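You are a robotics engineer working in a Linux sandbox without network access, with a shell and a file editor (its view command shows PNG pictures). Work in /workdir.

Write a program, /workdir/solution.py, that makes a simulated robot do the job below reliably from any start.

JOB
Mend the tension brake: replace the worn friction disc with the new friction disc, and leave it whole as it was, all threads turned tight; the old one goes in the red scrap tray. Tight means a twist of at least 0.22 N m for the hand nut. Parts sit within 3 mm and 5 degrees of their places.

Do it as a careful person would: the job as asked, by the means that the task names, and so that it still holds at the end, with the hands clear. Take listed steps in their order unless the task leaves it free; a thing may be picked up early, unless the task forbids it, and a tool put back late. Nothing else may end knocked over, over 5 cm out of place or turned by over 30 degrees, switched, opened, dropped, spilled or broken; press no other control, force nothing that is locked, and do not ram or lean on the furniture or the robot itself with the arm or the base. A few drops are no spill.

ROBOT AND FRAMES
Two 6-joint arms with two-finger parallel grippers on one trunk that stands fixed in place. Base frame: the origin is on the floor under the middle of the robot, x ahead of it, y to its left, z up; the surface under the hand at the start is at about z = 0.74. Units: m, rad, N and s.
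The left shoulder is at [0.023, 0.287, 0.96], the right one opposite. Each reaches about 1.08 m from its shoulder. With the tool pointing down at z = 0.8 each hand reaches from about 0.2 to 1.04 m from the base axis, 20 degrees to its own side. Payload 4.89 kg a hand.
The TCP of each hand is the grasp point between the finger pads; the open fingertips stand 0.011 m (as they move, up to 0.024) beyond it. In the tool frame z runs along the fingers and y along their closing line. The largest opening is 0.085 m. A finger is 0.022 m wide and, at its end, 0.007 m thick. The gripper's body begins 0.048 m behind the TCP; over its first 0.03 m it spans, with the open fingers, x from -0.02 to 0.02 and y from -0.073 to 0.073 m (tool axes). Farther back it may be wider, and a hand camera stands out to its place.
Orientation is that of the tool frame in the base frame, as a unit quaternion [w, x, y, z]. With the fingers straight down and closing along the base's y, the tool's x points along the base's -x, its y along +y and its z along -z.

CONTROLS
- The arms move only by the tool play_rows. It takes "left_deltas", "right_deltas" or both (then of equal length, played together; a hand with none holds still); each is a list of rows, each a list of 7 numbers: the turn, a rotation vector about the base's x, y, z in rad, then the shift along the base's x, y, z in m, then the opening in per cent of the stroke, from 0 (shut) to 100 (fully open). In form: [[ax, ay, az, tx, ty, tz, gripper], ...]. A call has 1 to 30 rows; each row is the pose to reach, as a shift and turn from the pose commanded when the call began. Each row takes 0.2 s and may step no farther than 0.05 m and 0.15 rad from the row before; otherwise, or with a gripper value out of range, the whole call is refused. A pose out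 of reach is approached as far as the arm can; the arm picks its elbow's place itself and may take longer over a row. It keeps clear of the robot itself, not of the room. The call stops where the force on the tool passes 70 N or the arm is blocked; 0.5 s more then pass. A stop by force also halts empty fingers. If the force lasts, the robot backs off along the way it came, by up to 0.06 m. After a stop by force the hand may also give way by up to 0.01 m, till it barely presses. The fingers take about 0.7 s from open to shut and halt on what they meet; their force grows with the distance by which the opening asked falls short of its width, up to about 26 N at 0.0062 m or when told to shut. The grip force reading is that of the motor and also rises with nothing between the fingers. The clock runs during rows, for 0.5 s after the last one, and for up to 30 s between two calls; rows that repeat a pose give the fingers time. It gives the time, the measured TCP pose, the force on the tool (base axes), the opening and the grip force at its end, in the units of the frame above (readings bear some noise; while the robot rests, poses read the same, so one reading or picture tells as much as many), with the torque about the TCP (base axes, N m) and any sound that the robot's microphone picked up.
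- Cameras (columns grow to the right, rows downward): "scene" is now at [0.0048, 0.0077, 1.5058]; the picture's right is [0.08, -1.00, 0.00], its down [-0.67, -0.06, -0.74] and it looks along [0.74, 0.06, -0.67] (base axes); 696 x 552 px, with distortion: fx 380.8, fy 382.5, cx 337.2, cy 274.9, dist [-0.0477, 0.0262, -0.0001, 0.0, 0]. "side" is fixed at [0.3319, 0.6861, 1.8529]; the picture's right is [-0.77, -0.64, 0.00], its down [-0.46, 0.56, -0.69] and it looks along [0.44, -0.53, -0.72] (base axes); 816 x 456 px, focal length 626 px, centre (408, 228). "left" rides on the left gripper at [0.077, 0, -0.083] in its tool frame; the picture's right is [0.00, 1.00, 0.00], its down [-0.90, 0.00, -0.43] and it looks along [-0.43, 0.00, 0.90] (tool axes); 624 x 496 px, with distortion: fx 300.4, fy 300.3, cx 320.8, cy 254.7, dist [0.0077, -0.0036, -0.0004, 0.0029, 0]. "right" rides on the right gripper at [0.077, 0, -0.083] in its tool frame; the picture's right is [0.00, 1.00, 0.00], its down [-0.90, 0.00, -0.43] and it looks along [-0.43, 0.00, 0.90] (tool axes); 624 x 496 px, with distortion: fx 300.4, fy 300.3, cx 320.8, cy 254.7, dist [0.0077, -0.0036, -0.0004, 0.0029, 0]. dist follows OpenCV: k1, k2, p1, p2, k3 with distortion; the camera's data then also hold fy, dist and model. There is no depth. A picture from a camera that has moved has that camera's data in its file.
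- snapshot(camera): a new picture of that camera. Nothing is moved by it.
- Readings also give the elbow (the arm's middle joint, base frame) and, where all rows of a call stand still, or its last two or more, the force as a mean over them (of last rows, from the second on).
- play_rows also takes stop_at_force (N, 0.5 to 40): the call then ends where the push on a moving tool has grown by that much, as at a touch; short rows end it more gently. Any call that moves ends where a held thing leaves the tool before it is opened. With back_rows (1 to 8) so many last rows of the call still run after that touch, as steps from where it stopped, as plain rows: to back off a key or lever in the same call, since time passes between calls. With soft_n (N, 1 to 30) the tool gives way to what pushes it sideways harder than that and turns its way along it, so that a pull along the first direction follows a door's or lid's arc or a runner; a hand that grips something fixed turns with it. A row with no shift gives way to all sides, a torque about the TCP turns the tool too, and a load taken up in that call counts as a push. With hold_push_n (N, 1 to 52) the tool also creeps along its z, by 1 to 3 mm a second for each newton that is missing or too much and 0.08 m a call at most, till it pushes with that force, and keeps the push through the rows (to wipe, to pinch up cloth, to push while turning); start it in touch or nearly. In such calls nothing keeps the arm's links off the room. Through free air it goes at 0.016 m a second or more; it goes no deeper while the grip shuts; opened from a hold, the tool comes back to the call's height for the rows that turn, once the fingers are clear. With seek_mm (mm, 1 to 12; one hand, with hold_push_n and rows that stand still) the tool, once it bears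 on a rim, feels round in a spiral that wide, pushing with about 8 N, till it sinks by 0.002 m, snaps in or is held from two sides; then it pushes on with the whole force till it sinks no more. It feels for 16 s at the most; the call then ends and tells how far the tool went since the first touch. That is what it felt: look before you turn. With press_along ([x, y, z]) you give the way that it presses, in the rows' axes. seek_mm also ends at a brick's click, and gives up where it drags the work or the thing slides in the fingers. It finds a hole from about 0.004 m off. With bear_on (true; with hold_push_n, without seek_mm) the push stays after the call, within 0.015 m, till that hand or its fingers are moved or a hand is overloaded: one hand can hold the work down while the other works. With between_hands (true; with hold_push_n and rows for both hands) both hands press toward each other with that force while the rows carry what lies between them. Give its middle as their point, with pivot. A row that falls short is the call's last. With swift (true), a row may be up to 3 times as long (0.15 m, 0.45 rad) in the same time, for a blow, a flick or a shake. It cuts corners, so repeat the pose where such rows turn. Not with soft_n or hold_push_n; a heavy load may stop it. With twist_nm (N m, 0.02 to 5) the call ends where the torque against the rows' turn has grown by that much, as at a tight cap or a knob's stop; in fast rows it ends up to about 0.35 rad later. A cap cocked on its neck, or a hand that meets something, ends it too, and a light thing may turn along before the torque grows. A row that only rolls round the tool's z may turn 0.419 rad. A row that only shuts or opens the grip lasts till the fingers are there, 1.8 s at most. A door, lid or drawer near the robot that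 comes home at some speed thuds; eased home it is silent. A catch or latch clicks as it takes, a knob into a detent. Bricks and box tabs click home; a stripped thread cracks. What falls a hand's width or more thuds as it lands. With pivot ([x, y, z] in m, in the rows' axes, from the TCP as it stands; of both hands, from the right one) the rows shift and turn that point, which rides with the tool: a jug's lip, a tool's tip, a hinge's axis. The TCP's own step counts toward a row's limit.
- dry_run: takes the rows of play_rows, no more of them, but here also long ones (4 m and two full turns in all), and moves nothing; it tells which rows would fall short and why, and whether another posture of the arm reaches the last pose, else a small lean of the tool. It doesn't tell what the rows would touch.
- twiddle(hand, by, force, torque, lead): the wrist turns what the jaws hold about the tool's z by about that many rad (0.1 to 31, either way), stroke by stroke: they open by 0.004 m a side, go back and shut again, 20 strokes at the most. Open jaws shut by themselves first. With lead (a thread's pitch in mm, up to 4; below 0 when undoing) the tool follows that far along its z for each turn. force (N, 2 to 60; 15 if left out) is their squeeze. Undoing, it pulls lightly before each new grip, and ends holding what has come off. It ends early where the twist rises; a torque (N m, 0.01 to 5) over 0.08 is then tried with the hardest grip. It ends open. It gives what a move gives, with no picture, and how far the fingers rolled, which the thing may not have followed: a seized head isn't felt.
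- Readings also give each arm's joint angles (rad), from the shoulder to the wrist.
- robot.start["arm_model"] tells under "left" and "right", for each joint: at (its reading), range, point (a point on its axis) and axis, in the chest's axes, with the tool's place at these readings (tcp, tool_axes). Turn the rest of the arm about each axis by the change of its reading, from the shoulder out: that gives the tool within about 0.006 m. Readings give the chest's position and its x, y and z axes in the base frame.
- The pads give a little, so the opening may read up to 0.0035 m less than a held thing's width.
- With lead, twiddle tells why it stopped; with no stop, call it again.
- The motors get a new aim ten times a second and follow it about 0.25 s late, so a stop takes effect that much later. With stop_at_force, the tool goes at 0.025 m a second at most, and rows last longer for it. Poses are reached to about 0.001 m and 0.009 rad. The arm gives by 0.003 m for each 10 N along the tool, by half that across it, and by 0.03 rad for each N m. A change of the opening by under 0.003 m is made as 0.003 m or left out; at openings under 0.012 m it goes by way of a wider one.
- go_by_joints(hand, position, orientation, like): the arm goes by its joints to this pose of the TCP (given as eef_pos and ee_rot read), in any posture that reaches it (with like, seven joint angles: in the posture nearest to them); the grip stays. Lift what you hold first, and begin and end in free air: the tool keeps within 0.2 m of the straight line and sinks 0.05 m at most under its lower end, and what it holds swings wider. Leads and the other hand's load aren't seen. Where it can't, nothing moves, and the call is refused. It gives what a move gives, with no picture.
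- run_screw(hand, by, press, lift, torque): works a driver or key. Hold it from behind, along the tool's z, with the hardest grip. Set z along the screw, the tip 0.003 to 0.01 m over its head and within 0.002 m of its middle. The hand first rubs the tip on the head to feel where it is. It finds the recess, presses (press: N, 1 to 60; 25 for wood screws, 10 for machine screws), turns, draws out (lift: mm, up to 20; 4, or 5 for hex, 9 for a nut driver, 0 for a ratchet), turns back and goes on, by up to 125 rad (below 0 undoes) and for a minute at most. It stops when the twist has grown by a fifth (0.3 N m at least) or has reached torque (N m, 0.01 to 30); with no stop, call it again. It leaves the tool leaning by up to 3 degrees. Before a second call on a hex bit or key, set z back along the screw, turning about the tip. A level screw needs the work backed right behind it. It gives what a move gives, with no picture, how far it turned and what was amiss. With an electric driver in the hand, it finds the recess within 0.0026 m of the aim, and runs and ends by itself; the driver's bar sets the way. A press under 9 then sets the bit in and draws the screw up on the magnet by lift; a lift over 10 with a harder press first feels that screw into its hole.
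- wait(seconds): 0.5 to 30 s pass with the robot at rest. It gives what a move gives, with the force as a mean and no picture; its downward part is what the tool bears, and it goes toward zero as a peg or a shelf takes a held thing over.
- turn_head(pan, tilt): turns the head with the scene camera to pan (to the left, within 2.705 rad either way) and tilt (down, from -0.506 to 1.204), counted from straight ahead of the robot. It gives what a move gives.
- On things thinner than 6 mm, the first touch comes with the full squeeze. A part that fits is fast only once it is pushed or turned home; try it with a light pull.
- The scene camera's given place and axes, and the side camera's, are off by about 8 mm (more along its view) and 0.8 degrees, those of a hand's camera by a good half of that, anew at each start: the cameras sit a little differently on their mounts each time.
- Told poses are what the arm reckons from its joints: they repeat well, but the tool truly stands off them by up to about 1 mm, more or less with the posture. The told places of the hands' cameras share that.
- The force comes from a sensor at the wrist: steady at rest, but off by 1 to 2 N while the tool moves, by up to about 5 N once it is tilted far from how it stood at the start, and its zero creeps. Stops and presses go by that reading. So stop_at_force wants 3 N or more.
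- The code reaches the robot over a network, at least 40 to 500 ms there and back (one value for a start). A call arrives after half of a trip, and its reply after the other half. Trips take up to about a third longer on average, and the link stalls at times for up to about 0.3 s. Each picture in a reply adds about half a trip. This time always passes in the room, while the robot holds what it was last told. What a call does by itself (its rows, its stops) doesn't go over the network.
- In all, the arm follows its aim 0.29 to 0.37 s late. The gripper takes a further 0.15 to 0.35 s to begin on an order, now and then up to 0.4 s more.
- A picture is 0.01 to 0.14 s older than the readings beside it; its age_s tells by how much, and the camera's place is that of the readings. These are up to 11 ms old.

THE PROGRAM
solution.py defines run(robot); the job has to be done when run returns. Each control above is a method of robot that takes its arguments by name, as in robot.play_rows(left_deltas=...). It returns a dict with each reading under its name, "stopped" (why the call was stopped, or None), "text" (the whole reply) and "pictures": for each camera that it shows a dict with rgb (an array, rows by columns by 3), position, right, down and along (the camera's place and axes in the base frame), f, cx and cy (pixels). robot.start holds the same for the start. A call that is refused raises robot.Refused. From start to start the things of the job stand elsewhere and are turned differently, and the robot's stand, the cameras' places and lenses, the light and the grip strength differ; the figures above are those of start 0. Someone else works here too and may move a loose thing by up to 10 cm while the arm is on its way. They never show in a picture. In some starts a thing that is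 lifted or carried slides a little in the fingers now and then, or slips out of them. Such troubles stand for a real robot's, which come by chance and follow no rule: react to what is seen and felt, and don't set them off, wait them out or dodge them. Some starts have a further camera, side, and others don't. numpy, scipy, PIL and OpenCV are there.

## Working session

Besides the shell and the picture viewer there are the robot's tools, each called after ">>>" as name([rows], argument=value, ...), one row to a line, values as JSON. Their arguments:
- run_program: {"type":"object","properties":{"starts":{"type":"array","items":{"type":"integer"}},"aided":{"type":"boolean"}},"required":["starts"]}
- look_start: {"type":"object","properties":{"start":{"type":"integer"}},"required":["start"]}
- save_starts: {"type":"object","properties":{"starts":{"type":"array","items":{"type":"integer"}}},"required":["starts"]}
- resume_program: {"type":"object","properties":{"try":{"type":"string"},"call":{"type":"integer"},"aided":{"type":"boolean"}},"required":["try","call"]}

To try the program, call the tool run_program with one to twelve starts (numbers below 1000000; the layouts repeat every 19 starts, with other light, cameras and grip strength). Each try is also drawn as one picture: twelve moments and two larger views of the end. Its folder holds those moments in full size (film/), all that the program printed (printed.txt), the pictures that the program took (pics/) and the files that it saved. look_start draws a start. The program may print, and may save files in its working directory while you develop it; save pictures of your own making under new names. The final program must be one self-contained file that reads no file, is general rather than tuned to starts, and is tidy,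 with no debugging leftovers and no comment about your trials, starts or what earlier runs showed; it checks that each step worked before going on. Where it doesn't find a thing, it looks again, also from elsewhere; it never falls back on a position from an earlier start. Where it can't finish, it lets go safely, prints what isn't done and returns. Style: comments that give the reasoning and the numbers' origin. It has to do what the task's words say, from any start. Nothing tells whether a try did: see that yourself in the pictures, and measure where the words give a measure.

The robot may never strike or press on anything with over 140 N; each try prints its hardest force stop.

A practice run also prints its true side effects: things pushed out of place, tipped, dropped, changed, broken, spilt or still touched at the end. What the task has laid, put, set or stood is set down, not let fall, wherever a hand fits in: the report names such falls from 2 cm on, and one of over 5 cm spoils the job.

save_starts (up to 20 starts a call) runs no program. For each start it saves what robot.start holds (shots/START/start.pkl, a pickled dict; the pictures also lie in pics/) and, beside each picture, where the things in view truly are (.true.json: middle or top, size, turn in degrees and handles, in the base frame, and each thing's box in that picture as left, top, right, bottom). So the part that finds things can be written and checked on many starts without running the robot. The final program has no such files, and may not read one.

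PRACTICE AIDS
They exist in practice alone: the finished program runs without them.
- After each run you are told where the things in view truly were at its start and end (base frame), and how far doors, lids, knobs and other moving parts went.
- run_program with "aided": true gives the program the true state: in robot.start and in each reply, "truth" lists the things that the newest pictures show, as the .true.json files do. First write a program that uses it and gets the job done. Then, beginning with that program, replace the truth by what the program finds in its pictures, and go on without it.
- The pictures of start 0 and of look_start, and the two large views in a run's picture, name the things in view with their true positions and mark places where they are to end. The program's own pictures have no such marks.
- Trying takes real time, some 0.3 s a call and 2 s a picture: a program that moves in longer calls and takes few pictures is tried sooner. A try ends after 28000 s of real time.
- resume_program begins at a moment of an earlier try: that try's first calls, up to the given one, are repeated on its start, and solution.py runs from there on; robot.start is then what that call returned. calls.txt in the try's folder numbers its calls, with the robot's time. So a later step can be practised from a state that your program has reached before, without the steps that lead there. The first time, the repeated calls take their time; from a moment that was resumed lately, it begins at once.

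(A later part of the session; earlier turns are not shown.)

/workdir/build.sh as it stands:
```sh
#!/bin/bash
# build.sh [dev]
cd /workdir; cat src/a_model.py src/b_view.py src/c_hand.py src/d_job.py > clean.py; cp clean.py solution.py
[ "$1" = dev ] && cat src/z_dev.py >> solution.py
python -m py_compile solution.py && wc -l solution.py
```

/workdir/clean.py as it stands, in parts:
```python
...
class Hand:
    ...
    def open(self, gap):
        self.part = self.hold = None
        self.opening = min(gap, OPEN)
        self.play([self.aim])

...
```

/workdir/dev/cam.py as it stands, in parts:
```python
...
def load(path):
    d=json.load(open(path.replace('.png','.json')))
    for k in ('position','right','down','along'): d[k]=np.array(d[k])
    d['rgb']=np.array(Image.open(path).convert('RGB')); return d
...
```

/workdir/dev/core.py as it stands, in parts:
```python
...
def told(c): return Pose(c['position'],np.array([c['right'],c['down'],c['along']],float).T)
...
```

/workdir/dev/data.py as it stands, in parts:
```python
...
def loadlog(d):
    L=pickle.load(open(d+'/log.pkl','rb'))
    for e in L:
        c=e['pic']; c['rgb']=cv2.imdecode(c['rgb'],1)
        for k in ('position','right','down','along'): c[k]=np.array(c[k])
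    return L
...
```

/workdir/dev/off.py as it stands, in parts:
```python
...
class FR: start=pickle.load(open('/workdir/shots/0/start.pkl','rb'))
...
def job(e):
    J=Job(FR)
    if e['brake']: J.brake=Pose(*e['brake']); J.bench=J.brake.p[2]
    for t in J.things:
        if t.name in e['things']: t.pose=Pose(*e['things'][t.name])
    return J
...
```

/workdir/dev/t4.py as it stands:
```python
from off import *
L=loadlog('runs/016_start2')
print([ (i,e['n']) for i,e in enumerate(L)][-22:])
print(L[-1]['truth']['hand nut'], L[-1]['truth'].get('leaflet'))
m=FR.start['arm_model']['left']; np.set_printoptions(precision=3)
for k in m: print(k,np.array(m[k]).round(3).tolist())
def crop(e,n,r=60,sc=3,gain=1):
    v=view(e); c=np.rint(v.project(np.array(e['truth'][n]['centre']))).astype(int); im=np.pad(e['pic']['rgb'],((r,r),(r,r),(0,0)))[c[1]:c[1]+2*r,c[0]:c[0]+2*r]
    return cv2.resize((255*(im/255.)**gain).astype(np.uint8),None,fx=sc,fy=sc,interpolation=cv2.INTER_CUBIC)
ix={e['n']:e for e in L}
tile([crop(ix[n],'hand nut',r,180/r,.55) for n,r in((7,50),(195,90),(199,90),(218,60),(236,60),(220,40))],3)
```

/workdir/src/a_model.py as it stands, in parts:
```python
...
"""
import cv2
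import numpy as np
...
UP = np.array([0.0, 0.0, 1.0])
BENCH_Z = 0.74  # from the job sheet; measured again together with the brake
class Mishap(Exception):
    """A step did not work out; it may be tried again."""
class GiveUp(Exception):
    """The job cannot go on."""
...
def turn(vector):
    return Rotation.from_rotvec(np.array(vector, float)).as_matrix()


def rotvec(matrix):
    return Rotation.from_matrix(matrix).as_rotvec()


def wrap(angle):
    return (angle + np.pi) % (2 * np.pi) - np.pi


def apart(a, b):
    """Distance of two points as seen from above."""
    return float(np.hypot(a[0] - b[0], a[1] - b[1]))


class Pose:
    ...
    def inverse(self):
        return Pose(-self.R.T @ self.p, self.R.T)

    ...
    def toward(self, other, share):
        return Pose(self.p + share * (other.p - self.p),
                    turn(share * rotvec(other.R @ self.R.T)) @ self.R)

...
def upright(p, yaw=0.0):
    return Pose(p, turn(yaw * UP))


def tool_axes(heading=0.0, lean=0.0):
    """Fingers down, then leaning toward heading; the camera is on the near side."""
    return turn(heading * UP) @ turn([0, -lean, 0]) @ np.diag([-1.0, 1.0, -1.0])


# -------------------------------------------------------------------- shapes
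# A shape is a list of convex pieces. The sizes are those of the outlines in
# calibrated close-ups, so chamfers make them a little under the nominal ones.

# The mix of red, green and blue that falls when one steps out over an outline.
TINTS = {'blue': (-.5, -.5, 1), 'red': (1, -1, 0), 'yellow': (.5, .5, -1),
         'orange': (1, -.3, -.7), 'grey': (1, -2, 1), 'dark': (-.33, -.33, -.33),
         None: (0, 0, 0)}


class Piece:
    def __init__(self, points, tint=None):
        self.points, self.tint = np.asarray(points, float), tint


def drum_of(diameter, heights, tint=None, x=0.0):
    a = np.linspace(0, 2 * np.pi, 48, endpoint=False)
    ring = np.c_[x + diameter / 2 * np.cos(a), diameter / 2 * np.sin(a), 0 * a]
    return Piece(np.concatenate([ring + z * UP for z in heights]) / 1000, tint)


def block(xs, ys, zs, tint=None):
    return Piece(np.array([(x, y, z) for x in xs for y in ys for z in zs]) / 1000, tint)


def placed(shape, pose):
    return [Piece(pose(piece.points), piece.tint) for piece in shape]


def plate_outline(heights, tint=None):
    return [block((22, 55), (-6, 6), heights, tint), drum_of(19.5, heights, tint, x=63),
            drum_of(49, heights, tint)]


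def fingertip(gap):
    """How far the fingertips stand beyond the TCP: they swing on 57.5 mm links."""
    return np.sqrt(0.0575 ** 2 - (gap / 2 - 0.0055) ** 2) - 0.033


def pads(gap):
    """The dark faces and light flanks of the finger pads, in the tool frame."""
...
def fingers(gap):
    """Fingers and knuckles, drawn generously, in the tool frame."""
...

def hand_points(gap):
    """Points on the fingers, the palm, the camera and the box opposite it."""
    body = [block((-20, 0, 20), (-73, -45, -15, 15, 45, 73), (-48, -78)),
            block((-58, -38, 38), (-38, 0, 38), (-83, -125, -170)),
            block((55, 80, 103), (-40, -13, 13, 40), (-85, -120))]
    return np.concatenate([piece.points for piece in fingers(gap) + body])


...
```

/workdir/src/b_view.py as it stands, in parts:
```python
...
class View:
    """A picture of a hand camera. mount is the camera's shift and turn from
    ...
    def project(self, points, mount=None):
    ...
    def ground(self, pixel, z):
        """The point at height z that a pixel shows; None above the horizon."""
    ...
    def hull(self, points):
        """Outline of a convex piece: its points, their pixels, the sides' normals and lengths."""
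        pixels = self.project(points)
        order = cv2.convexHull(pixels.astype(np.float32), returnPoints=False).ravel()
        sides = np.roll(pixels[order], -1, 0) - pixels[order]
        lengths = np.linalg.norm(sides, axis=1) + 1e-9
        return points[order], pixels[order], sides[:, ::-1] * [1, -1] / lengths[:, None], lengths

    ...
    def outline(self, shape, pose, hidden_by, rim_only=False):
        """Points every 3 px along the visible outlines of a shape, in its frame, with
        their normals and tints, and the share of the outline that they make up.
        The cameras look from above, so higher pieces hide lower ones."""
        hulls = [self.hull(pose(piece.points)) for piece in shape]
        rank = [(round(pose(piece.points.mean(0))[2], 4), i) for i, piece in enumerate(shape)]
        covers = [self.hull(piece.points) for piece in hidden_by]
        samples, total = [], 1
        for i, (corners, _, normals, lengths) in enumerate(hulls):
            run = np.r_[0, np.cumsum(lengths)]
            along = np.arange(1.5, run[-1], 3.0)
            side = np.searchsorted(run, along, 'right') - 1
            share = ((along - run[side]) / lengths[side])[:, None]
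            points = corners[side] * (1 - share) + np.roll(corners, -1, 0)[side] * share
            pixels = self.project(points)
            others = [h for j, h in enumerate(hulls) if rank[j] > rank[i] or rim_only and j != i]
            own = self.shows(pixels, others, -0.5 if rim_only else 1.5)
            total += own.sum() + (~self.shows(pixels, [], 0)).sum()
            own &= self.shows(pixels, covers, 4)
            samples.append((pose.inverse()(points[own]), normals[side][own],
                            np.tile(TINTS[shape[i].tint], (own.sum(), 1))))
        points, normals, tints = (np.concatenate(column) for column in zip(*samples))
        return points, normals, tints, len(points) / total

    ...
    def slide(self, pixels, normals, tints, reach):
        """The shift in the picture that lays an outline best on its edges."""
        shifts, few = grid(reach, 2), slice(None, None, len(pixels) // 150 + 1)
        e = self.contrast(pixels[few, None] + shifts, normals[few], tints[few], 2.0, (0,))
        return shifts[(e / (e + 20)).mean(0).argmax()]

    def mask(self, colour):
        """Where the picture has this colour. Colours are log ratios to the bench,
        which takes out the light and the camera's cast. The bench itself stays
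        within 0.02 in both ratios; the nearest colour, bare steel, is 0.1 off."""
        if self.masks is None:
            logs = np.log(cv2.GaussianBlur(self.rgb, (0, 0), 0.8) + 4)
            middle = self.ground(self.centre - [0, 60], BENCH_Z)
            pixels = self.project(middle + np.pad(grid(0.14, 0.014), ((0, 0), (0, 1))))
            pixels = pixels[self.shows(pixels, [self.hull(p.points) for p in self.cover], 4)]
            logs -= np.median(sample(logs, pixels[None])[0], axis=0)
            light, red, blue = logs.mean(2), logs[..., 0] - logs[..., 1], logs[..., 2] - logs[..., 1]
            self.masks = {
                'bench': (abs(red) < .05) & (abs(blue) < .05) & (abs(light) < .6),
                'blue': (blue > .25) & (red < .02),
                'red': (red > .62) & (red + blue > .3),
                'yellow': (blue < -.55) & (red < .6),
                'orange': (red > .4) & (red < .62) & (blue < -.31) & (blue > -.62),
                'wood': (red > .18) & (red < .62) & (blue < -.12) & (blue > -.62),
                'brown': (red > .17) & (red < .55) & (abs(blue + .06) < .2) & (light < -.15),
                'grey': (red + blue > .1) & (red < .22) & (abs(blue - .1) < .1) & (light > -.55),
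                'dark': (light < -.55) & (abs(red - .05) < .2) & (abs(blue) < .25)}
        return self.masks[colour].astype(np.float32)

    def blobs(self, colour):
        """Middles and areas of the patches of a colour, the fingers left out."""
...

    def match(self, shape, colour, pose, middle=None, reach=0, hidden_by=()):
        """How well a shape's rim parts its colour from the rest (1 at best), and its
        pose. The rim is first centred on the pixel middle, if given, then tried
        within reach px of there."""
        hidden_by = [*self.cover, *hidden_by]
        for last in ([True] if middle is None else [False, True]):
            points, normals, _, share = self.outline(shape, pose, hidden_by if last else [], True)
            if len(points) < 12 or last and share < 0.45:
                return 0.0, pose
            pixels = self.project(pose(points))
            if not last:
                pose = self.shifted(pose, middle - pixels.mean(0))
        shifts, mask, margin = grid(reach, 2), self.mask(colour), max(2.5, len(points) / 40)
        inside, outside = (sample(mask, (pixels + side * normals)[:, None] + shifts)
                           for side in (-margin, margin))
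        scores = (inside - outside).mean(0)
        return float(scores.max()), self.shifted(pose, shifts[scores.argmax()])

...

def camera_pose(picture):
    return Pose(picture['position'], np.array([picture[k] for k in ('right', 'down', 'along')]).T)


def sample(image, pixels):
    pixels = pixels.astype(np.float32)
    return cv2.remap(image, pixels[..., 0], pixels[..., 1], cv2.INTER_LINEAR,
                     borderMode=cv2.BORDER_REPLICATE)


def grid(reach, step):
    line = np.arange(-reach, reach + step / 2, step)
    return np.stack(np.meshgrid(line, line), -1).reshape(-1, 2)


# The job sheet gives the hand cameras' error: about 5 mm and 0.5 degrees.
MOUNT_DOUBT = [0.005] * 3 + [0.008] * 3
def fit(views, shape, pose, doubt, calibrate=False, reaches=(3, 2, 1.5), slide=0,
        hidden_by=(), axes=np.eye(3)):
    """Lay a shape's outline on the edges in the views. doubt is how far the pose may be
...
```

View /workdir/v/a.png

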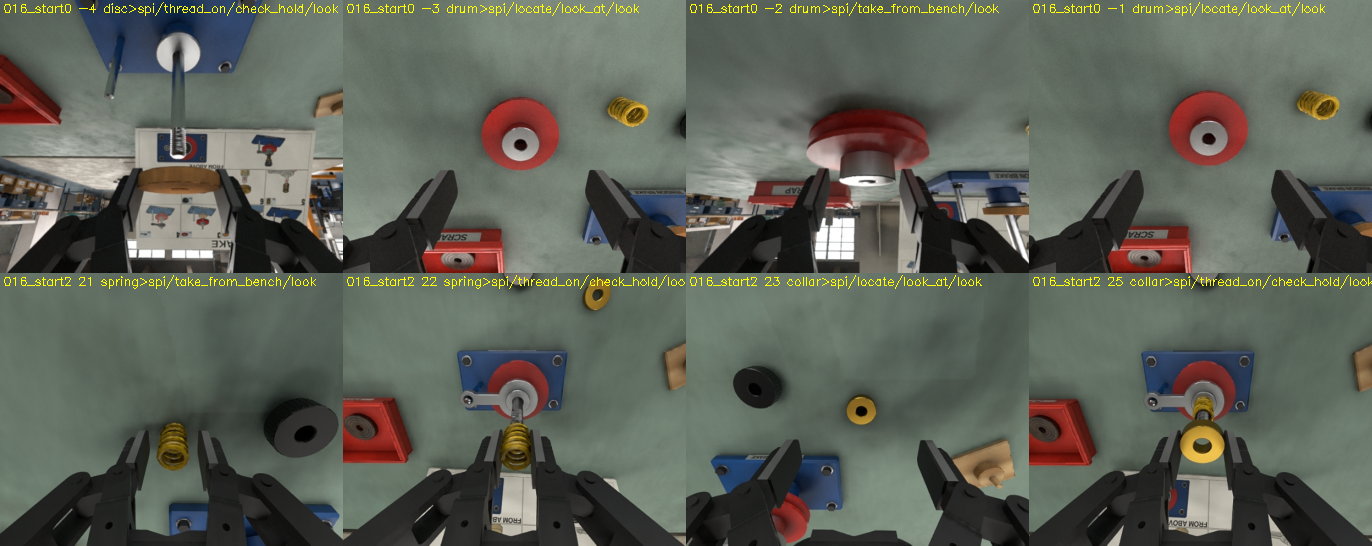

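```bash
cd /workdir && sed -i '/^for k in m/d; /^print(\[ (i/d; /^print(L\[-1\]/d' dev/t4.py && python dev/t4.py; python -c "
import pickle;m=pickle.load(open('shots/0/start.pkl','rb'))['arm_model'];print({k:v for k,v in m['right'].items()})"; grep -i "slip\|left the tool" runs/009_start{4,7,11}/printed.txt | cut -c1-220 | head
```

```text
{'at': [0.04206, -0.12689, 0.0, 1.67569, 1.55073, 1.5701, 0.04119], 'range': [[-2.96706, 2.96706], [-1.65806, 1.95477], [0.0, 0.0], [0.03491, 2.86234], [-1.15192, 4.76475], [-2.96706, 2.96706], [-3.05433, 3.05433]], 'point': [[0.06, -0.42, 0.0], [0.0542, -0.2821, 0.0], [0.0542, -0.2821, 0.0], [0.006, -0.4153, 0.4216], [0.3976, -0.3988, 0.4302], [0.3922, -0.2719, 0.4302], [0.4923, -0.2676, 0.3304]], 'axis': [[0.0, 0.0, 1.0], [-0.042, 0.9991, 0.0], [0.0, 0.0, 0.0], [-0.042, 0.9991, 0.0], [0.042, -0.9991, 0.0], [-0.9991, -0.042, -0.0018], [0.0018, 0.0008, -1.0]], 'slides': [False, False, False, False, False, False, False], 'tcp': [0.4926, -0.2675, 0.1883], 'tool_axes': [[-1.0, -0.0007, -0.0018], [-0.0008, 1.0, 0.0008], [0.0018, 0.0008, -1.0]]}
runs/009_start4/printed.txt:l 278.7 p[0.7794 0.0496 0.9072] err[0. 0. 0.] f[-0.2  0.  -5.8] gap 0.012 pressure plate in tool [ -0.7 -23.6  80.2] tilt 0 yaw -91.0 at [0.78, 0.026, 0.827] ['stopped in row 7 (left hand): th
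runs/009_start4/printed.txt:ABORT stopped in row 7 (left hand): the held thing left the tool; the commanded pose is now the measured one
runs/009_start4/printed.txt:l 283.0 p[0.7598 0.0497 0.999 ] err[0. 0. 0.] f[-0.6  0.  -1. ] gap 0.0  ['stopped in row 3 (left hand): the held thing left the tool; the commanded pose is now the measured one'] STOP
runs/009_start7/printed.txt:    ['time_s: 284.0', 'left_eef_pos: [0.8304, 0.15, 0.9171]', 'left_ee_rot: [-0.003, 0.083, 0.997, -0.006]', 'left_contact_force: [0.6, 0.3, 0.5]', 'left_mean force: [0.58, 0.3, 0.41]', 'left_
runs/009_start11/printed.txt:    ['time_s: 283.7', 'left_eef_pos: [0.7792, 0.0004, 0.9174]', 'left_ee_rot: [-0.002, 0.216, 0.976, 0.0]', 'left_contact_force: [0.2, -0.1, -0.3]', 'left_mean force: [0.44, 0.16, -0.18]', 'l
```

View /workdir/v/a.png

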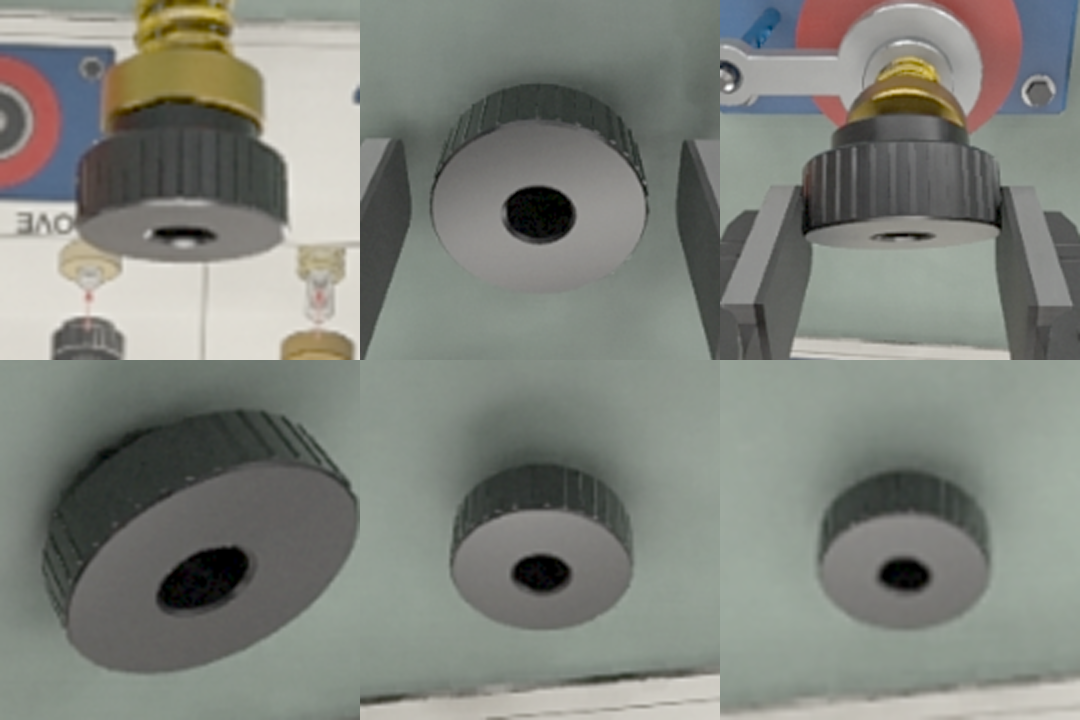

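```bash
cd /workdir && cp -r src src_v1 && python - <<'E'
s=open('src/a_model.py').read()
s=s.replace('''    return turn(heading * UP) @ turn([0, -lean, 0]) @ np.diag([-1.0, 1.0, -1.0])
''','''    return turn(heading * UP) @ turn([0, -lean, 0]) @ np.diag([-1.0, 1.0, -1.0])


def lean_for(direction):
    """The lean at which a direction, given in the tool frame, points up."""
    return float(np.arctan2(-direction[0], -direction[2]))


def tool_angles(axes):
    """Heading and lean of a tool whose closing line is level."""
    return np.array([np.arctan2(-axes[0, 1], axes[1, 1]), lean_for(axes[2])])


def grid(reach, step):
    """Points of a level square around the origin."""
    line = np.arange(-reach, reach + step / 2, step)
    return np.stack(np.meshgrid(line, line, [0.0]), -1).reshape(-1, 3)
''')
a=s.index('def hand_points'); s=s[:a]+'''def pad_ends(*gaps):
    """Points on the ends of the fingers at these openings, in the tool frame."""
    return np.array([(x, s * (gap / 2 + y), fingertip(gap)) for gap in gaps
                     for s in (-1, 1) for x in (-.011, 0, .011) for y in (0, .007)])


def hand_points(gap):
    """Points on the fingers, the palm, the camera and the box opposite it, close
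    enough together for the spindle not to pass between them."""
    body = [block((-20, 0, 20), np.linspace(-73, 73, 11), (-48, -63, -78)),
            block(np.linspace(-58, 38, 7), np.linspace(-38, 38, 6), (-83, -105, -125, -150, -170, -200)),
            block((55, 70, 86, 103), np.linspace(-40, 40, 6), (-85, -102, -120))]
    return np.concatenate([pad_ends(gap)] + [piece.points for piece in fingers(gap) + body])


# The brake's frame: origin on the bench under the spindle, x toward the pin.
SPINDLE_TOP, PEG_SEAT, TRAY_FLOOR = 0.148, 0.022, 0.005
BASE = [block((-74.5, 94.2), (-49.3, 49.3), (2.7, 11.8), 'blue')]
FRAME = BASE + [drum_of(50, (12, 40)), drum_of(12, (40, 148)), drum_of(8, (12, 95), x=63)]
# The instruction board stands behind the brake; nothing is sought or put there.
BEHIND = 0.2
BOARD = block((-350, 350), (1000 * BEHIND, 420), (0, 270))
# The palm is only 48 mm behind the TCP, so a part far down the spindle is taken
# aslant. At 40 degrees the hand clears the spindle and its camera the bench.
LEAN = np.radians(40)
BACK_LEAN = np.radians(-60)  # with the camera on top, the hand can lean further


class Thing:
    """Something loose; its frame lies at the middle of its underside. The camera
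    looks for shape, the hands keep clear of solid."""

    def __init__(self, name, colour, radius, height, shape, round_=True, solid=None):
        self.name, self.colour, self.radius, self.height = name, colour, radius, height
        self.shape, self.round, self.solid = shape, round_, solid or shape
        self.middle = height / 2 * UP
        self.pose = None  # where it was last seen or put; None while unknown or held

    def points(self):
        return np.concatenate([piece.points[::1 + len(piece.points) // 40] for piece in self.shape])

    def attitudes(self, propped):
        """The ways in which it may lie, as rotations."""
        return [turn(yaw * UP) for yaw in ([0.0] if self.round else np.radians(np.arange(0, 360, 6)))]


class Part(Thing):
    """A part of the stack: seat is the height of its underside in the brake,
    width the diameter that is gripped, and grip_z the lowest height on it
    that the fingertips should reach."""

    def __init__(self, name, colour, radius, height, shape, seat, width, grip_z, lean=0.0,
                 round_=True, reversible=False):
        super().__init__(name, colour, radius, height, shape, round_)
        self.seat, self.width, self.grip_z, self.lean = seat, width, grip_z, lean
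        self.reversible = reversible

    def attitudes(self, propped):
        """Flat, upside down or on its side; beside something also propped up on that."""
        flat = super().attitudes(propped)
        ways = flat + [R @ turn([np.pi, 0, 0]) for R in flat if not self.reversible]
        tilts = [90] * (self.height > self.radius / 2 and self.round) + [25, 55, 125, 155] * propped
        for tilt in tilts:
            if self.round and not (self.reversible and tilt > 90):
                ways += [turn(yaw * UP) @ turn([0, np.radians(tilt), 0])
                         for yaw in np.radians(np.arange(0, 360, 20 if tilt == 90 else 45))]
        return ways

    def grip(self, axes):
        """The tool's pose in the part's frame, given its axes there, and the width it grips."""
        slant = lean_for(axes[2])
        if abs(slant) > np.radians(65):
            # Far from its axis, the widest place of the part goes 7 mm deep between the pads.
            waist, width = self.shape[0].points[:, 2].mean(), 2 * self.radius
            return Pose(waist * UP - axes @ [0, 0, fingertip(width) - 0.007], axes), width
        # Aslant, a corner of each pad (22 mm wide) points down; it is set under the part's axis.
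        corner = 0.0105 * np.clip(slant / LEAN, -1, 1)
        z = self.grip_z + (0.0105 - abs(corner)) * abs(np.sin(slant))
        return Pose(z * UP - axes @ [corner, 0, fingertip(self.width)], axes), self.width


def bore(*heights, diameter=13.0, x=0.0):
    return [drum_of(diameter, [z], 'dark', x) for z in heights]


def make_parts():
    """The parts from the top down, and the new disc."""
    nut = Part('hand nut', 'black', .0207, .022,
               [drum_of(41.3, (7.5, 21)), drum_of(29, (0, 7.5)), drum_of(39.5, [22]), *bore(-.1, 22.1)],
               seat=.138, width=.041, grip_z=.005)
    collar = Part('thrust collar', 'yellow', .017, .011, [drum_of(33.2, (0, 10.5), 'yellow')],
                  seat=.127, width=.034, grip_z=.002, reversible=True)
    spring = Part('brake spring', 'yellow', .011, .032, [drum_of(21.3, (1, 30.5), 'yellow')],
                  seat=.095, width=.022, grip_z=.008, reversible=True)
    plate = Part('pressure plate', 'grey', .025, .016,
                 [*plate_outline((0, 8), 'grey'), *plate_outline([7.9]), drum_of(29, [16]),
                  *bore(-.1, 16.1, diameter=13.5), *bore(-.1, 8, diameter=10, x=63)],
                 seat=.079, width=.030, grip_z=.0095, round_=False)
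    drum = Part('brake drum', 'red', .042, .030,
                [drum_of(83.7, (0, 14.2), 'red'), drum_of(37.6, (14.2, 30)), *bore(-.1, 30.1)],
                seat=.049, width=.038, grip_z=.0165, lean=LEAN)
    worn, new = (Part(name, colour, .028, .009, [drum_of(55.5, (0.4, 8.8), tint)],
                      seat=.040, width=.056, grip_z=-.007, lean=LEAN, reversible=True)
                 for name, colour, tint in (('worn disc', 'brown', None),
                                            ('new disc', 'orange', 'orange')))
    return [nut, collar, spring, plate, drum, worn], new


def make_tray():
    walls = [block(xs, (-65, 65), (0, 35)) for xs in ((-80, -70), (70, 80))]
    walls += [block((-80, 80), ys, (0, 35)) for ys in ((-65, -55), (55, 65))]
    return Thing('scrap tray', 'red', .08, .035,
                 [block((-73, 73), (-57, 57), (4, 31), 'red'),
                  block((-79.5, 79.5), (-64.5, 64.5), (31, 35), 'red')],
                 round_=False, solid=[block((-70, 70), (-55, 55), (0, 5)), *walls])


def make_peg():
    """The new disc's stand. Its square foot is drawn round, as its turn is not measured."""
    return Thing('peg block', None, .05, .036,
                 [drum_of(99, (0, 8)), drum_of(30, (8, 22)), drum_of(12, (22, 36))])


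class Relief:
    """The height of everything on the bench, on a grid."""
    CELL, CORNER, CELLS = 0.0025, np.array([0.2, -1.0]), np.array([480, 800])

    def __init__(self, pieces, bench):
        heights = np.full(self.CELLS, bench, np.float32)
        for piece in sorted(pieces, key=lambda piece: piece.points[:, 2].max()):
            corners = cv2.convexHull(self.cells(piece.points)[:, ::-1].copy())
            cv2.fillConvexPoly(heights, corners, float(piece.points[:, 2].max()))
        self.maps = {0: heights}

    def cells(self, points):
        return np.clip(np.rint((points[..., :2] - self.CORNER) / self.CELL), 0, self.CELLS - 1).astype(np.int32)

    def under(self, points, margin=0.0):
        """The greatest height within margin of each point."""
        reach = round(margin / self.CELL)
        if reach not in self.maps:
            disc = cv2.getStructuringElement(cv2.MORPH_ELLIPSE, (2 * reach + 1,) * 2)
            self.maps[reach] = cv2.dilate(self.maps[0], disc)
        cells = self.cells(points)
        return self.maps[reach][cells[..., 0], cells[..., 1]]

    def room(self, points, margin=0.0):
        """How far the points could sink before coming within margin of something."""
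        return float((points[..., 2] - self.under(points, margin)).min())
'''
open('src/a_model.py','w').write(s)

s=open('src/b_view.py').read()
s=s.replace('''        their normals and tints, and the share of the outline that they make up.
        The cameras look from above, so higher pieces hide lower ones."""
        hulls = [self.hull(pose(piece.points)) for piece in shape]
        rank = [(round(pose(piece.points.mean(0))[2], 4), i) for i, piece in enumerate(shape)]
''','''        their normals and tints, and the share of the outline that they make up.
        The pieces are stacked along the shape's z, which tells which hides which."""
        hulls = [self.hull(pose(piece.points)) for piece in shape]
        eye = pose.inverse()(self.told.p)[2]
        rank = [(-round(abs(piece.points[:, 2].mean() - eye), 5), i) for i, piece in enumerate(shape)]
''')
s=s.replace("shifts, few = grid(reach, 2), slice","shifts, few = grid(reach, 2)[:, :2], slice")
s=s.replace("self.project(middle + np.pad(grid(0.14, 0.014), ((0, 0), (0, 1))))","self.project(middle + grid(0.14, 0.014))")
s=s.replace("""                'wood': (red > .18) & (red < .62) & (blue < -.12) & (blue > -.62),
""","")
s=s.replace("""                'dark': (light < -.55) & (abs(red - .05) < .2) & (abs(blue) < .25)}
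""","""                # The nut is glossy: its faces can be as light as the bench.
                'black': (abs(red - .05) < .2) & (abs(blue) < .25)
                & ((light < -.7) | (red + blue > .1) & (light < .2))}
""")
a=s.index('    def match(self'); b=s.index('def camera_pose')
s=s[:a]+'''    def rim_scores(self, shape, colour, pose, offsets, hidden_by):
        """How well a shape's rim parts its colour from the rest (1 at best), at each offset."""
        points, normals, _, share = self.outline(shape, pose, [*self.cover, *hidden_by], True)
        if len(points) < 12 or share < 0.45:
            return np.zeros(len(offsets))
        middle = pose(points.mean(0))
        pixels = self.project(pose(points))[:, None] + self.project(middle + offsets) - self.project(middle)
        across = max(2.5, len(points) / 40) * normals[:, None]
        mask = self.mask(colour)
        return (sample(mask, pixels - across) - sample(mask, pixels + across)).mean(0)


'''+s[b:]
a=s.index('def grid(reach'); b=s.index('# The job sheet gives the hand')
s=s[:a]+'''def match(views, shape, colour, pose, reach=0.0, hidden_by=()):
    """The best rim score within reach of a pose, on its level, and the pose there."""
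    offsets = grid(reach, max(reach / 7, 0.001))
    scores = np.mean([view.rim_scores(shape, colour, pose, offsets, hidden_by) for view in views], 0)
    return float(scores.max()), pose + offsets[scores.argmax()]


'''+s[b:]
s=s.replace("        return self.masks[colour].astype(np.float32)\n","            self.masks = {name: mask.astype(np.float32) for name, mask in self.masks.items()}\n        return self.masks[colour]\n")
open('src/b_view.py','w').write(s)
E
cat > src/c_hand.py <<'E'


# --------------------------------------------------------------------- hands

OPEN = 0.085
SPARE = 0.016  # the fingers open this much wider than the part
# From the arm model: tool length, sideways offset and last link of the wrist,
# and upper arm plus forearm (0.817) less a little, so that it is never straight.
TOOL, OFFSET, LINK, REACH = 0.242, 0.134, 0.1, 0.803


class Hand:
    """One arm. Rows count from the commanded pose, which is kept here as aim:
    the measured one is up to 1 mm off it, and that would add up."""

    def __init__(self, robot, side):
        self.robot, self.side, self.reply = robot, side, robot.start
        self.aim, self.opening = self.pose, min(self.gap, OPEN)
        self.part = None   # what it holds,
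        self.hold = None   # that part's pose in the tool frame,
        self.width = None  # and the gap that it leaves
        self.mount = None  # of its camera, once calibrated
        self.brake = None  # the brake's pose as this arm reckons it
        model = robot.start['arm_model'][side]
        self.shoulder = np.array(robot.start['chest position']) + model['point'][0]
        self.roll_sign = -np.sign(np.dot(model['axis'][-1], model['tool_axes'][2]))
        self.rest = Pose([0.45, 1.25 * self.shoulder[1], BENCH_Z + 0.33], tool_axes())

    def read(self, name):
        return np.array(self.reply[f'{self.side}_{name}'], float)

    @property
    def pose(self):
        return Pose(self.read('eef_pos'), Rotation.from_quat(np.roll(self.read('ee_rot'), -1)).as_matrix())

    @property
    def gap(self):
        return float(self.read('finger_gap'))

    @property
    def wrist(self):
        """The last joint's angle, growing as the down-pointing tool turns anticlockwise."""
        return self.roll_sign * self.read('joint angles')[-1]

    def slack(self, pose):
        """How much reach is left at a pose, worked out in the plane of the arm."""
        x, y, z = pose([0, 0, -TOOL]) - self.shoulder
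        out = np.sqrt(max(x * x + y * y - OFFSET ** 2, 0))
        plane = np.arctan2(y, x) + np.sign(self.shoulder[1]) * np.arctan2(OFFSET, out)
        lean = np.arctan2(pose.R[:2, 2] @ [np.cos(plane), np.sin(plane)], -pose.R[2, 2])
        return REACH - np.hypot(out - LINK * np.cos(lean), z - LINK * np.sin(lean))

    def look(self):
        picture = self.robot.snapshot(camera=self.side)['pictures'][self.side]
        return View(picture, self.pose, self.gap, np.zeros(6) if self.mount is None else self.mount)

    def wait(self, seconds):
        self.reply = self.robot.wait(seconds=seconds)

    def holds(self):
        """Whether the part is still there; the pads give by up to 3.5 mm."""
        if self.part and abs(self.gap - self.width) > 0.004:
            self.part = None
        return bool(self.part)

    def play(self, poses, **options):
        """One call through up to 30 poses. True if it ended at a force or twist asked for."""
        start, goal, part = self.aim, poses[-1], self.part
        turns, rows = np.zeros(3), []
        for before, pose in zip([start, *poses], poses):
            # Rolls of over half a turn must not wrap round.
            turns = turns + rotvec(pose.R @ before.R.T)
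            short = rotvec(pose.R @ start.R.T)
            rows.append([*map(float, turns if np.linalg.norm(turns) > 3 else short),
                         *map(float, pose.p - start.p), 100 * self.opening / OPEN])
        try:
            self.reply = self.robot.play_rows(**{f'{self.side}_deltas': rows}, **options)
        except self.robot.Refused as refusal:
            raise Mishap(f'a move was refused: {refusal}') from None
        why, now = self.reply['stopped'] or '', self.pose
        if 'line' in why:
            way = goal.p - start.p
            self.aim = start.toward(goal, (now.p - start.p) @ way / max(way @ way, 1e-12))
        elif why or 'seek_mm' in options:
            self.aim = now
        elif 'hold_push_n' in options:
            self.aim = Pose([*goal.p[:2], now.p[2]], goal.R)
        else:
            self.aim = goal
        if part and not self.holds():
            raise Mishap(f'the {part.name} slipped out of the fingers')
        if why and 'asked' not in why and 'seek_mm' not in options:
            raise Mishap(f'the {self.side} arm {why}')
        if np.linalg.norm(now.p - self.aim.p) > 0.012:
            self.aim = now
            raise Mishap(f'the {self.side} arm fell short')
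        return 'asked' in why

    def move(self, *way, step=None, **options):
        """Go through poses on straight lines; the last row is repeated, to come to rest."""
        step = step or (0.025 if self.part else 0.04)
        poses = []
        for a, b in zip([self.aim, *way], way):
            count = max(np.linalg.norm(b.p - a.p) / step, np.linalg.norm(rotvec(b.R @ a.R.T)) / 0.13)
            count = max(1, int(np.ceil(count)))
            poses += [a.toward(b, (i + 1) / count) for i in range(count)]
        poses.append(poses[-1])
        return any(self.play(poses[i:i + 30], **options) for i in range(0, len(poses), 30))

    def feel(self, goal, force, step=0.005):
        """Go slowly until the goal or a touch of this force; True at a touch. Stops come
        0.3 s late and the arm gives 0.3 mm a newton, so a step of 2 mm adds about 10 N."""
        return self.move(goal, step=step, stop_at_force=force)

    def settle(self, goal):
        """In free air: reach a pose, even if aim was spoilt by a stop."""
        for _ in range(3):
            if np.linalg.norm(self.aim.p - goal.p) + np.linalg.norm(self.aim.R - goal.R) > 1e-4:
                self.move(goal)
            now = self.pose
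            if np.linalg.norm(now.p - goal.p) < 0.001 and np.linalg.norm(rotvec(now.R @ goal.R.T)) < 0.012:
                return
            self.aim = now

    def back_off(self):
        """Out along the fingers, which is the free way from the spindle."""
        self.feel(self.aim + -0.05 * self.aim.R[:, 2], 25, step=0.01)

    def release(self):
        self.part, self.opening = None, min(max(self.width or 0, self.gap) + SPARE, OPEN)
        self.play([self.aim])

    def grasp(self, part, hold, width):
        """Shut on a part that is expected at the pose hold in the tool frame."""
        self.opening, self.width = 0.0, width
        self.play([self.aim] * 2)
        if abs(self.gap - width) > 0.002:
            self.play([self.aim] * 4)
        if abs(self.gap - width) > 0.003:
            raise Mishap(f'the fingers shut to {1000 * self.gap:.0f} mm, not on the {part.name}')
        # Parallel jaws bring a round part into their middle.
        self.part, self.hold, part.pose = part, hold + [0, -hold(part.middle)[1], 0], None

    def roll(self, angle, step=0.4, rest=0, **options):
        """Turn about the vertical, anticlockwise from above. Gives how far it went,
        and whether a twist stopped it."""
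        count, before = max(1, int(np.ceil(abs(angle) / step))), self.wrist
        poses = [Pose(self.aim.p, turn(angle * (i + 1) / count * UP) @ self.aim.R) for i in range(count)]
        stopped = self.play(poses + poses[-1:] * rest, **options)
        return abs(self.wrist - before), stopped

    def carrying(self, point, heading, lean=None):
        """The tool's pose that has the held part's origin at point, upright unless lean is given."""
        axes = tool_axes(heading, lean_for(self.hold.R[:, 2]) if lean is None else lean)
        return Pose(point - axes @ self.hold.p, axes)

    def heading_for(self, yaw):
        """The heading that gives the held part this yaw."""
        return wrap(yaw - (self.carrying(np.zeros(3), 0.0) @ self.hold).yaw)

    def body(self):
        """Points on the hand and on what it holds, in the tool frame."""
        points = hand_points(max(self.opening, self.gap))
        return np.concatenate([points, self.hold(self.part.points())]) if self.part else points
E
cat > src/d_bench.py <<'E'


# ----------------------------------------------------------------- the bench

class Bench:
    """What stands where, how the hands get about over it, and how things are found."""

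    def __init__(self, robot):
        self.hands = [Hand(robot, side) for side in ('left', 'right')]
        self.stack, self.new = make_parts()
        self.nut, self.plate, self.worn = self.stack[0], self.stack[3], self.stack[5]
        self.tray, self.peg = make_tray(), make_peg()
        self.things = [*self.stack, self.new, self.tray, self.peg]
        self.z = BENCH_Z
        self.brake = None     # its pose
        self.main = None      # the hand that works at the spindle
        self.active = None    # the hand that is over the bench
        self.overview = None  # a picture of the bench before the brake

    def seat(self, part):
        return self.brake @ Pose(part.seat * UP)

    def on_spindle(self, pose):
        return apart(pose.p, self.brake.p) < 0.006

    def in_tray(self, pose):
        return (abs(self.tray.pose.inverse()(pose.p)) < [0.05, 0.035, 0.03]).all()

    def heading(self):
        """The approach square to the pin, which then passes beside the knuckles."""
        return wrap(2 * (self.brake.yaw + np.pi / 2)) / 2

    def relief(self, without=None):
        pieces = placed([*FRAME, BOARD], self.brake) if self.brake else []
        for thing in self.things:
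            if thing.pose and thing is not without:
                pieces += placed(thing.solid, thing.pose)
        return Relief(pieces, self.z)

    # ------------------------------------------------------ getting about

    def use(self, hand):
        """Only one hand is over the bench at a time."""
        for other in self.hands:
            if other is not hand and apart(other.aim.p, other.rest.p) > 0.02:
                self.active = other
                self.travel(other, other.rest)
        self.active = hand

    def travel(self, hand, goal):
        """Go straight as seen from above, and no higher than it takes to pass over things."""
        start, body, relief = hand.aim, hand.body(), self.relief()
        first, last = tool_angles(start.R), tool_angles(goal.R)
        count = 1 + int(max(apart(start.p, goal.p) / (0.025 if hand.part else 0.035),
                            np.linalg.norm(last - first) / 0.125))
        way = [Pose(start.p + share * (goal.p - start.p), tool_axes(*(first + share * (last - first))))
               for share in np.linspace(0, 1, count + 1)]
        # A held part may slide down in the fingers. The parts on the bench are up to
        # 32 mm tall, and one may have been moved unseen.
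        spare, need = 0.022 if hand.part else 0.009, []
        for pose in way:
            points = pose(body)
            tops = np.maximum(relief.under(points, 0.02) + spare, self.z + 0.04)
            need.append(pose.p[2] + (tops - points[:, 2]).max())
        need = np.maximum.reduce([need, np.r_[need[1:], 0], np.r_[0, need[:-1]]])
        rising, falling = np.maximum.accumulate(need), np.maximum.accumulate(need[::-1])[::-1]
        heights = np.maximum(np.minimum(rising, falling), [pose.p[2] for pose in way])
        way = [Pose([*pose.p[:2], z], pose.R) for pose, z in zip(way, heights)] + [goal]
        hand.move(*(b for a, b in zip([start, *way], way)
                    if b is goal or np.linalg.norm(a.p - b.p) + np.linalg.norm(a.R - b.R) > 1e-3))

    def look_at(self, point, hand, distance=0.19, lean=0.0, thing=None, unlike=None, insist=False):
        """A picture of a point, as nearly as possible by this hand, from this distance and at
        this lean. A thing there should not be hidden, and the view should differ from unlike."""
        relief, body, options = self.relief(thing), hand_points(OPEN), []
        for heading, more, farther, off_axis in itertools.product(
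                np.radians([0, -20, 20, -40, 40, -65, 65]), np.radians([0, 12, 24, 36]),
                (1, 1.2, 1.5, 2), np.radians([25.5, 40])):
            # The camera's place in the tool frame and its 25.5 degree slant are from the job sheet.
            axes = tool_axes(heading, lean + more)
            ray = axes @ [-np.sin(off_axis), 0, np.cos(off_axis)]
            pose = Pose(point - farther * distance * ray - axes @ [0.077, 0, -0.083], axes)
            if ray[2] > -0.4 or relief.room(pose(body), 0.02) < 0.02:
                continue
            cost = 0.5 * abs(heading) + more + 1.2 * (farther - 1) + off_axis
            if thing and apart(point, self.brake.p) > 0.02:
                cost += 1.5 * (relief.room(point - np.arange(0.03, 0.19, 0.01)[:, None] * ray, 0.01) < 0)
            if unlike:
                other = (point - unlike.told.p) / np.linalg.norm(point - unlike.told.p)
                cost += 6 * max(0.6 - np.arccos(min(ray @ other, 1)), 0)
            options += [(cost + 0.8 * (one is not hand), one, pose)
                        for one in ([hand] if insist else self.hands) if one.slack(pose) > 0]
        if not options:
            return None
        _, hand, pose = min(options, key=lambda option: option[0])
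        self.use(hand)
        hand.opening = OPEN
        self.travel(hand, pose)
        view = hand.look()
        if hand.mount is None:
            if fit([view], [], Pose(), np.zeros(6), True, (8, 6, 5, 4, 3, 2, 2), slide=50)[1] > 0.5:
                hand.mount = view.mount
        return view

    def surveys(self, around, distance=0.36):
        """Pictures of the whole bench, starting at around and going outward."""
        x, y = (self.brake.p if self.brake else around)[:2]
        places = [(x + dx, y + dy) for dx in (0.04, -0.2) for dy in (0, 0.17, -0.17, 0.4, -0.4, 0.65, -0.65)]
        for place in [around[:2], *sorted(places, key=lambda place: apart(place, around))]:
            view = self.look_at(np.array([*place, self.z]), self.active or self.hands[0], distance)
            if view:
                yield view

    # --------------------------------------------------- finding the brake

    def brake_shape(self):
        """The closed brake, by the outlines that stand out best."""
        shape = list(BASE)
        for part in self.stack[:5]:
            pieces = plate_outline((0, 8)) if part is self.plate else part.shape[:1]
            shape += placed(pieces, Pose(part.seat * UP))
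        return shape

    def spot_brake(self, view):
        """The board behind the brake shows it in print too; that fails the fit in depth."""
        shape, found = self.brake_shape(), []
        for middle, area in view.blobs('blue'):
            point = view.ground(middle, self.z)
            if point is None or area < 500:
                continue
            for yaw in np.radians(np.arange(0, 360, 6)):
                score, pose = match([view], BASE, 'blue', upright(point, yaw), 0.035)
                if score > 0.35:
                    found.append(fit([view], shape, pose, [.01, .01, 0, 0, 0, .06], reaches=(5, 3, 2)))
        pose, support = max(found, key=lambda entry: entry[1], default=(None, 0))
        return pose if support > 0.45 else None

    def set_brake(self, pose):
        self.brake = pose
        for part in self.stack:
            part.pose = self.seat(part)

    def calibrate(self, hand, doubt):
        """Fit the brake and this hand's camera to each other. A far, a slanted and a
        near view together tell the camera's aim and the bench's height."""
        views = [self.look_at(self.brake(z * UP) - [short, 0, 0], hand, distance, lean, insist=True)
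                 for z, short, distance, lean in ((.04, .07, .38, 0), (.1, 0, .24, .6), (.11, 0, .19, 0))]
        views = [view for view in views if view]
        if not views:
            return None
        for view in views:
            view.mount = views[-1].mount if hand.mount is None else hand.mount
        pose, support = fit(views, self.brake_shape(), self.brake, doubt, True,
                            (5, 4, 3, 2, 1.5, 1.5), slide=14)
        if support < 0.55:
            return None
        hand.brake, hand.mount = pose, views[0].mount
        return views[0]

    def find_brake(self):
        # The search starts in the middle of the hands' common reach.
        for view in self.surveys(np.array([0.8, 0.05]), 0.42):
            guess = self.spot_brake(view)
            if guess:
                self.set_brake(guess)
                over = Pose(guess(0.21 * UP), tool_axes())
                self.main = max(self.hands, key=lambda hand: min(hand.slack(over), 0))
                self.overview = self.calibrate(self.main, [.01, .01, .005, 0, 0, .05])
                if self.overview:
                    self.set_brake(self.main.brake)
                    self.z = self.brake.p[2]
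                    return
        raise GiveUp('the brake was not found')

    # ------------------------------------------------ finding loose things

    def rests(self, thing, eye, point, relief):
        """The poses in which a thing may lie if its middle is seen from eye toward point."""
        ray, poses, points = (point - eye) / (point - eye)[2], [], thing.points() - thing.middle
        for level in [0, 0.005, 0.012, PEG_SEAT, 0.035, 0.05, 0.063, 0.087][:1 if thing is self.tray else 8]:
            near = relief.under(point + (self.z + level + thing.middle[2] - point[2]) * ray, thing.radius) - self.z
            if level < near + 0.003 or thing is self.new and level == PEG_SEAT:
                for R in thing.attitudes(propped=bool(near > level + 0.003)):
                    z = self.z + level - (points @ R[2]).min()
                    poses.append(Pose(point + (z - point[2]) * ray - R @ thing.middle, R))
        return poses

    def threaded(self, part):
        """The poses in which a part may sit on the spindle."""
        if part is self.tray:
            return []
        return ([self.seat(part) @ Pose(R=R) for R in Thing.attitudes(part, False)] +
                [self.brake @ Pose(z * UP) for z in np.arange(part.seat + 0.004, SPINDLE_TOP + 0.003, 0.004)])

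    def matches(self, views, thing, poses, reach):
        """Rim scores and bettered poses, the best first. Of two that fit alike,
        the upright one is the likelier."""
        pieces = [piece for part in self.stack if part.pose for piece in placed(part.shape, part.pose)]
        found = []
        for pose in poses:
            overhead = [piece for piece in pieces if piece.points[:, 2].min() > pose(thing.points())[:, 2].max()]
            found.append(match(views, thing.shape, thing.colour, pose, reach, overhead))
        return sorted(found, key=lambda entry: 0.04 * (entry[1].tilt > 0.1) - entry[0])

    def sightings(self, view, thing):
        """Poses of what may be the thing in this view, the likeliest first."""
        relief, found = self.relief(thing), self.matches([view], thing, self.threaded(thing), 0.001)[:1]
        others = [view.project(other.pose(other.middle)) for other in [*self.stack, self.new]
                  if other.pose and other is not thing]
        for middle, area in view.blobs(thing.colour):
            point = view.ground(middle, self.z + thing.middle[2])
            if point is None or apart(point, view.tool.p) > 0.5 or self.brake.inverse()(point)[1] > BEHIND + 0.03:
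                continue
            pixel = np.linalg.norm(point - view.told.p) / view.focal[0]
            if (0.25 < area * pixel ** 2 / (np.pi * thing.radius ** 2) < 6
                    and not any(np.linalg.norm(other - middle) * pixel < 0.012 for other in others)):
                found += self.matches([view], thing, self.rests(thing, view.told.p, point, relief),
                                      0.012 if thing.round else 0.02)[:1]
        return [pose for score, pose in sorted(found, key=lambda entry: -entry[0]) if score > 0.45]

    def refine(self, view, thing, pose, reach):
        """The pose to half a mm, keeping its level and tilt, and the rim score there."""
        pose = self.matches([view], thing, [pose], reach)[0][1]
        turning = 0.0 if thing.round and pose.tilt < 0.1 else 0.1
        pose, _ = fit([view], thing.shape, pose, [.004, .004, 0, 0, 0, turning], reaches=(4, 3, 2, 1.5))
        return pose, self.matches([view], thing, [pose], 0.001)[0][0]

    def close_up(self, thing, pose, hand, **wishes):
        return self.look_at(pose(thing.middle), hand, max(0.19, 3.6 * thing.radius), thing=thing, **wishes)

    def measure(self, thing, guess, eye, hand):
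        """The thing's pose from two close views, or None if it is not where guessed from eye."""
        first = self.close_up(thing, guess, hand)
        second = first and self.close_up(thing, guess, self.active, unlike=first)
        return second and self.solve([first, second], thing, guess, eye)

    def solve(self, views, thing, guess, eye):
        if self.on_spindle(guess):
            score, pose = self.matches(views, thing, self.threaded(thing), 0.001)[0]
            return pose if score > 0.55 else None
        relief, fits = self.relief(thing), []
        for _, pose in self.matches(views, thing, self.rests(thing, eye, guess(thing.middle), relief), 0.012)[:6]:
            centred = Pose(pose(thing.middle), pose.R)
            shape = placed(thing.shape, Pose(-thing.middle))
            tipping = 0.0 if thing is self.tray else 0.15
            centred, support = fit(views, shape, centred, [.004, .004, .002, tipping, tipping, .15],
                                   reaches=(5, 4, 3, 2, 1.5))
            pose = centred @ Pose(-thing.middle)
            score = self.matches(views, thing, [pose], 0.001)[0][0]
            fits.append((score + support - 0.05 * (pose.tilt > 0.15), score, pose))
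        _, score, pose = max(fits, key=lambda entry: entry[0])
        if score < 0.6:
            return None
        if thing is not self.tray and thing.reversible and pose.tilt > np.pi / 2:
            pose = pose @ Pose(2 * thing.middle, turn([np.pi, 0, 0]))
        # What lies about flat on a known level is taken to lie exactly so.
        for level in (relief.under(pose.p), self.z + PEG_SEAT * (thing is self.new)):
            if pose.tilt < 0.15 and abs(pose.p[2] - level) < 0.004:
                return self.refine(views[0], thing, upright([*pose.p[:2], level], pose.yaw), 0.002)[0]
        return pose

    def locate(self, thing, hand, around=None):
        """Look closely where the thing was; failing that, search the bench, twice over."""
        if around is None:
            around = (thing.pose or self.active.pose).p
        views = []
        if thing.pose:
            views = [view for view in [self.close_up(thing, thing.pose, hand)] if view]
        for view in views:
            thing.pose, score = self.refine(view, thing, thing.pose, 0.012)
            if score > 0.8:
                return
        thing.pose = None
        for view in itertools.chain(views, self.surveys(around), self.surveys(around, 0.27)):
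            for guess in self.sightings(view, thing)[:2]:
                # Until it is measured, the hands keep clear of the guess.
                thing.pose = guess
                thing.pose = self.measure(thing, guess, view.told.p, hand)
                if thing.pose:
                    return
        raise GiveUp(f'the {thing.name} was not found')
E
cat > src/e_job.py <<'E'


# ------------------------------------------------------------------- the job

PITCH = 0.00175            # of the M12 thread
STROKE = 2.6               # to either side; the last joint ends at 3.05
TIGHT, TWIST = 0.22, 0.33  # N m: what is asked, and what is applied to be sure of it
HOVER = 0.025              # over the spindle's tip or the bench: room for a part that has slid
TRIES = 10                 # grips for one step; standing a fallen part up takes two or three


class Job(Bench):
    def __init__(self, robot):
        super().__init__(robot)
        self.thread = 0.0     # rad that the nut is known to run on its thread
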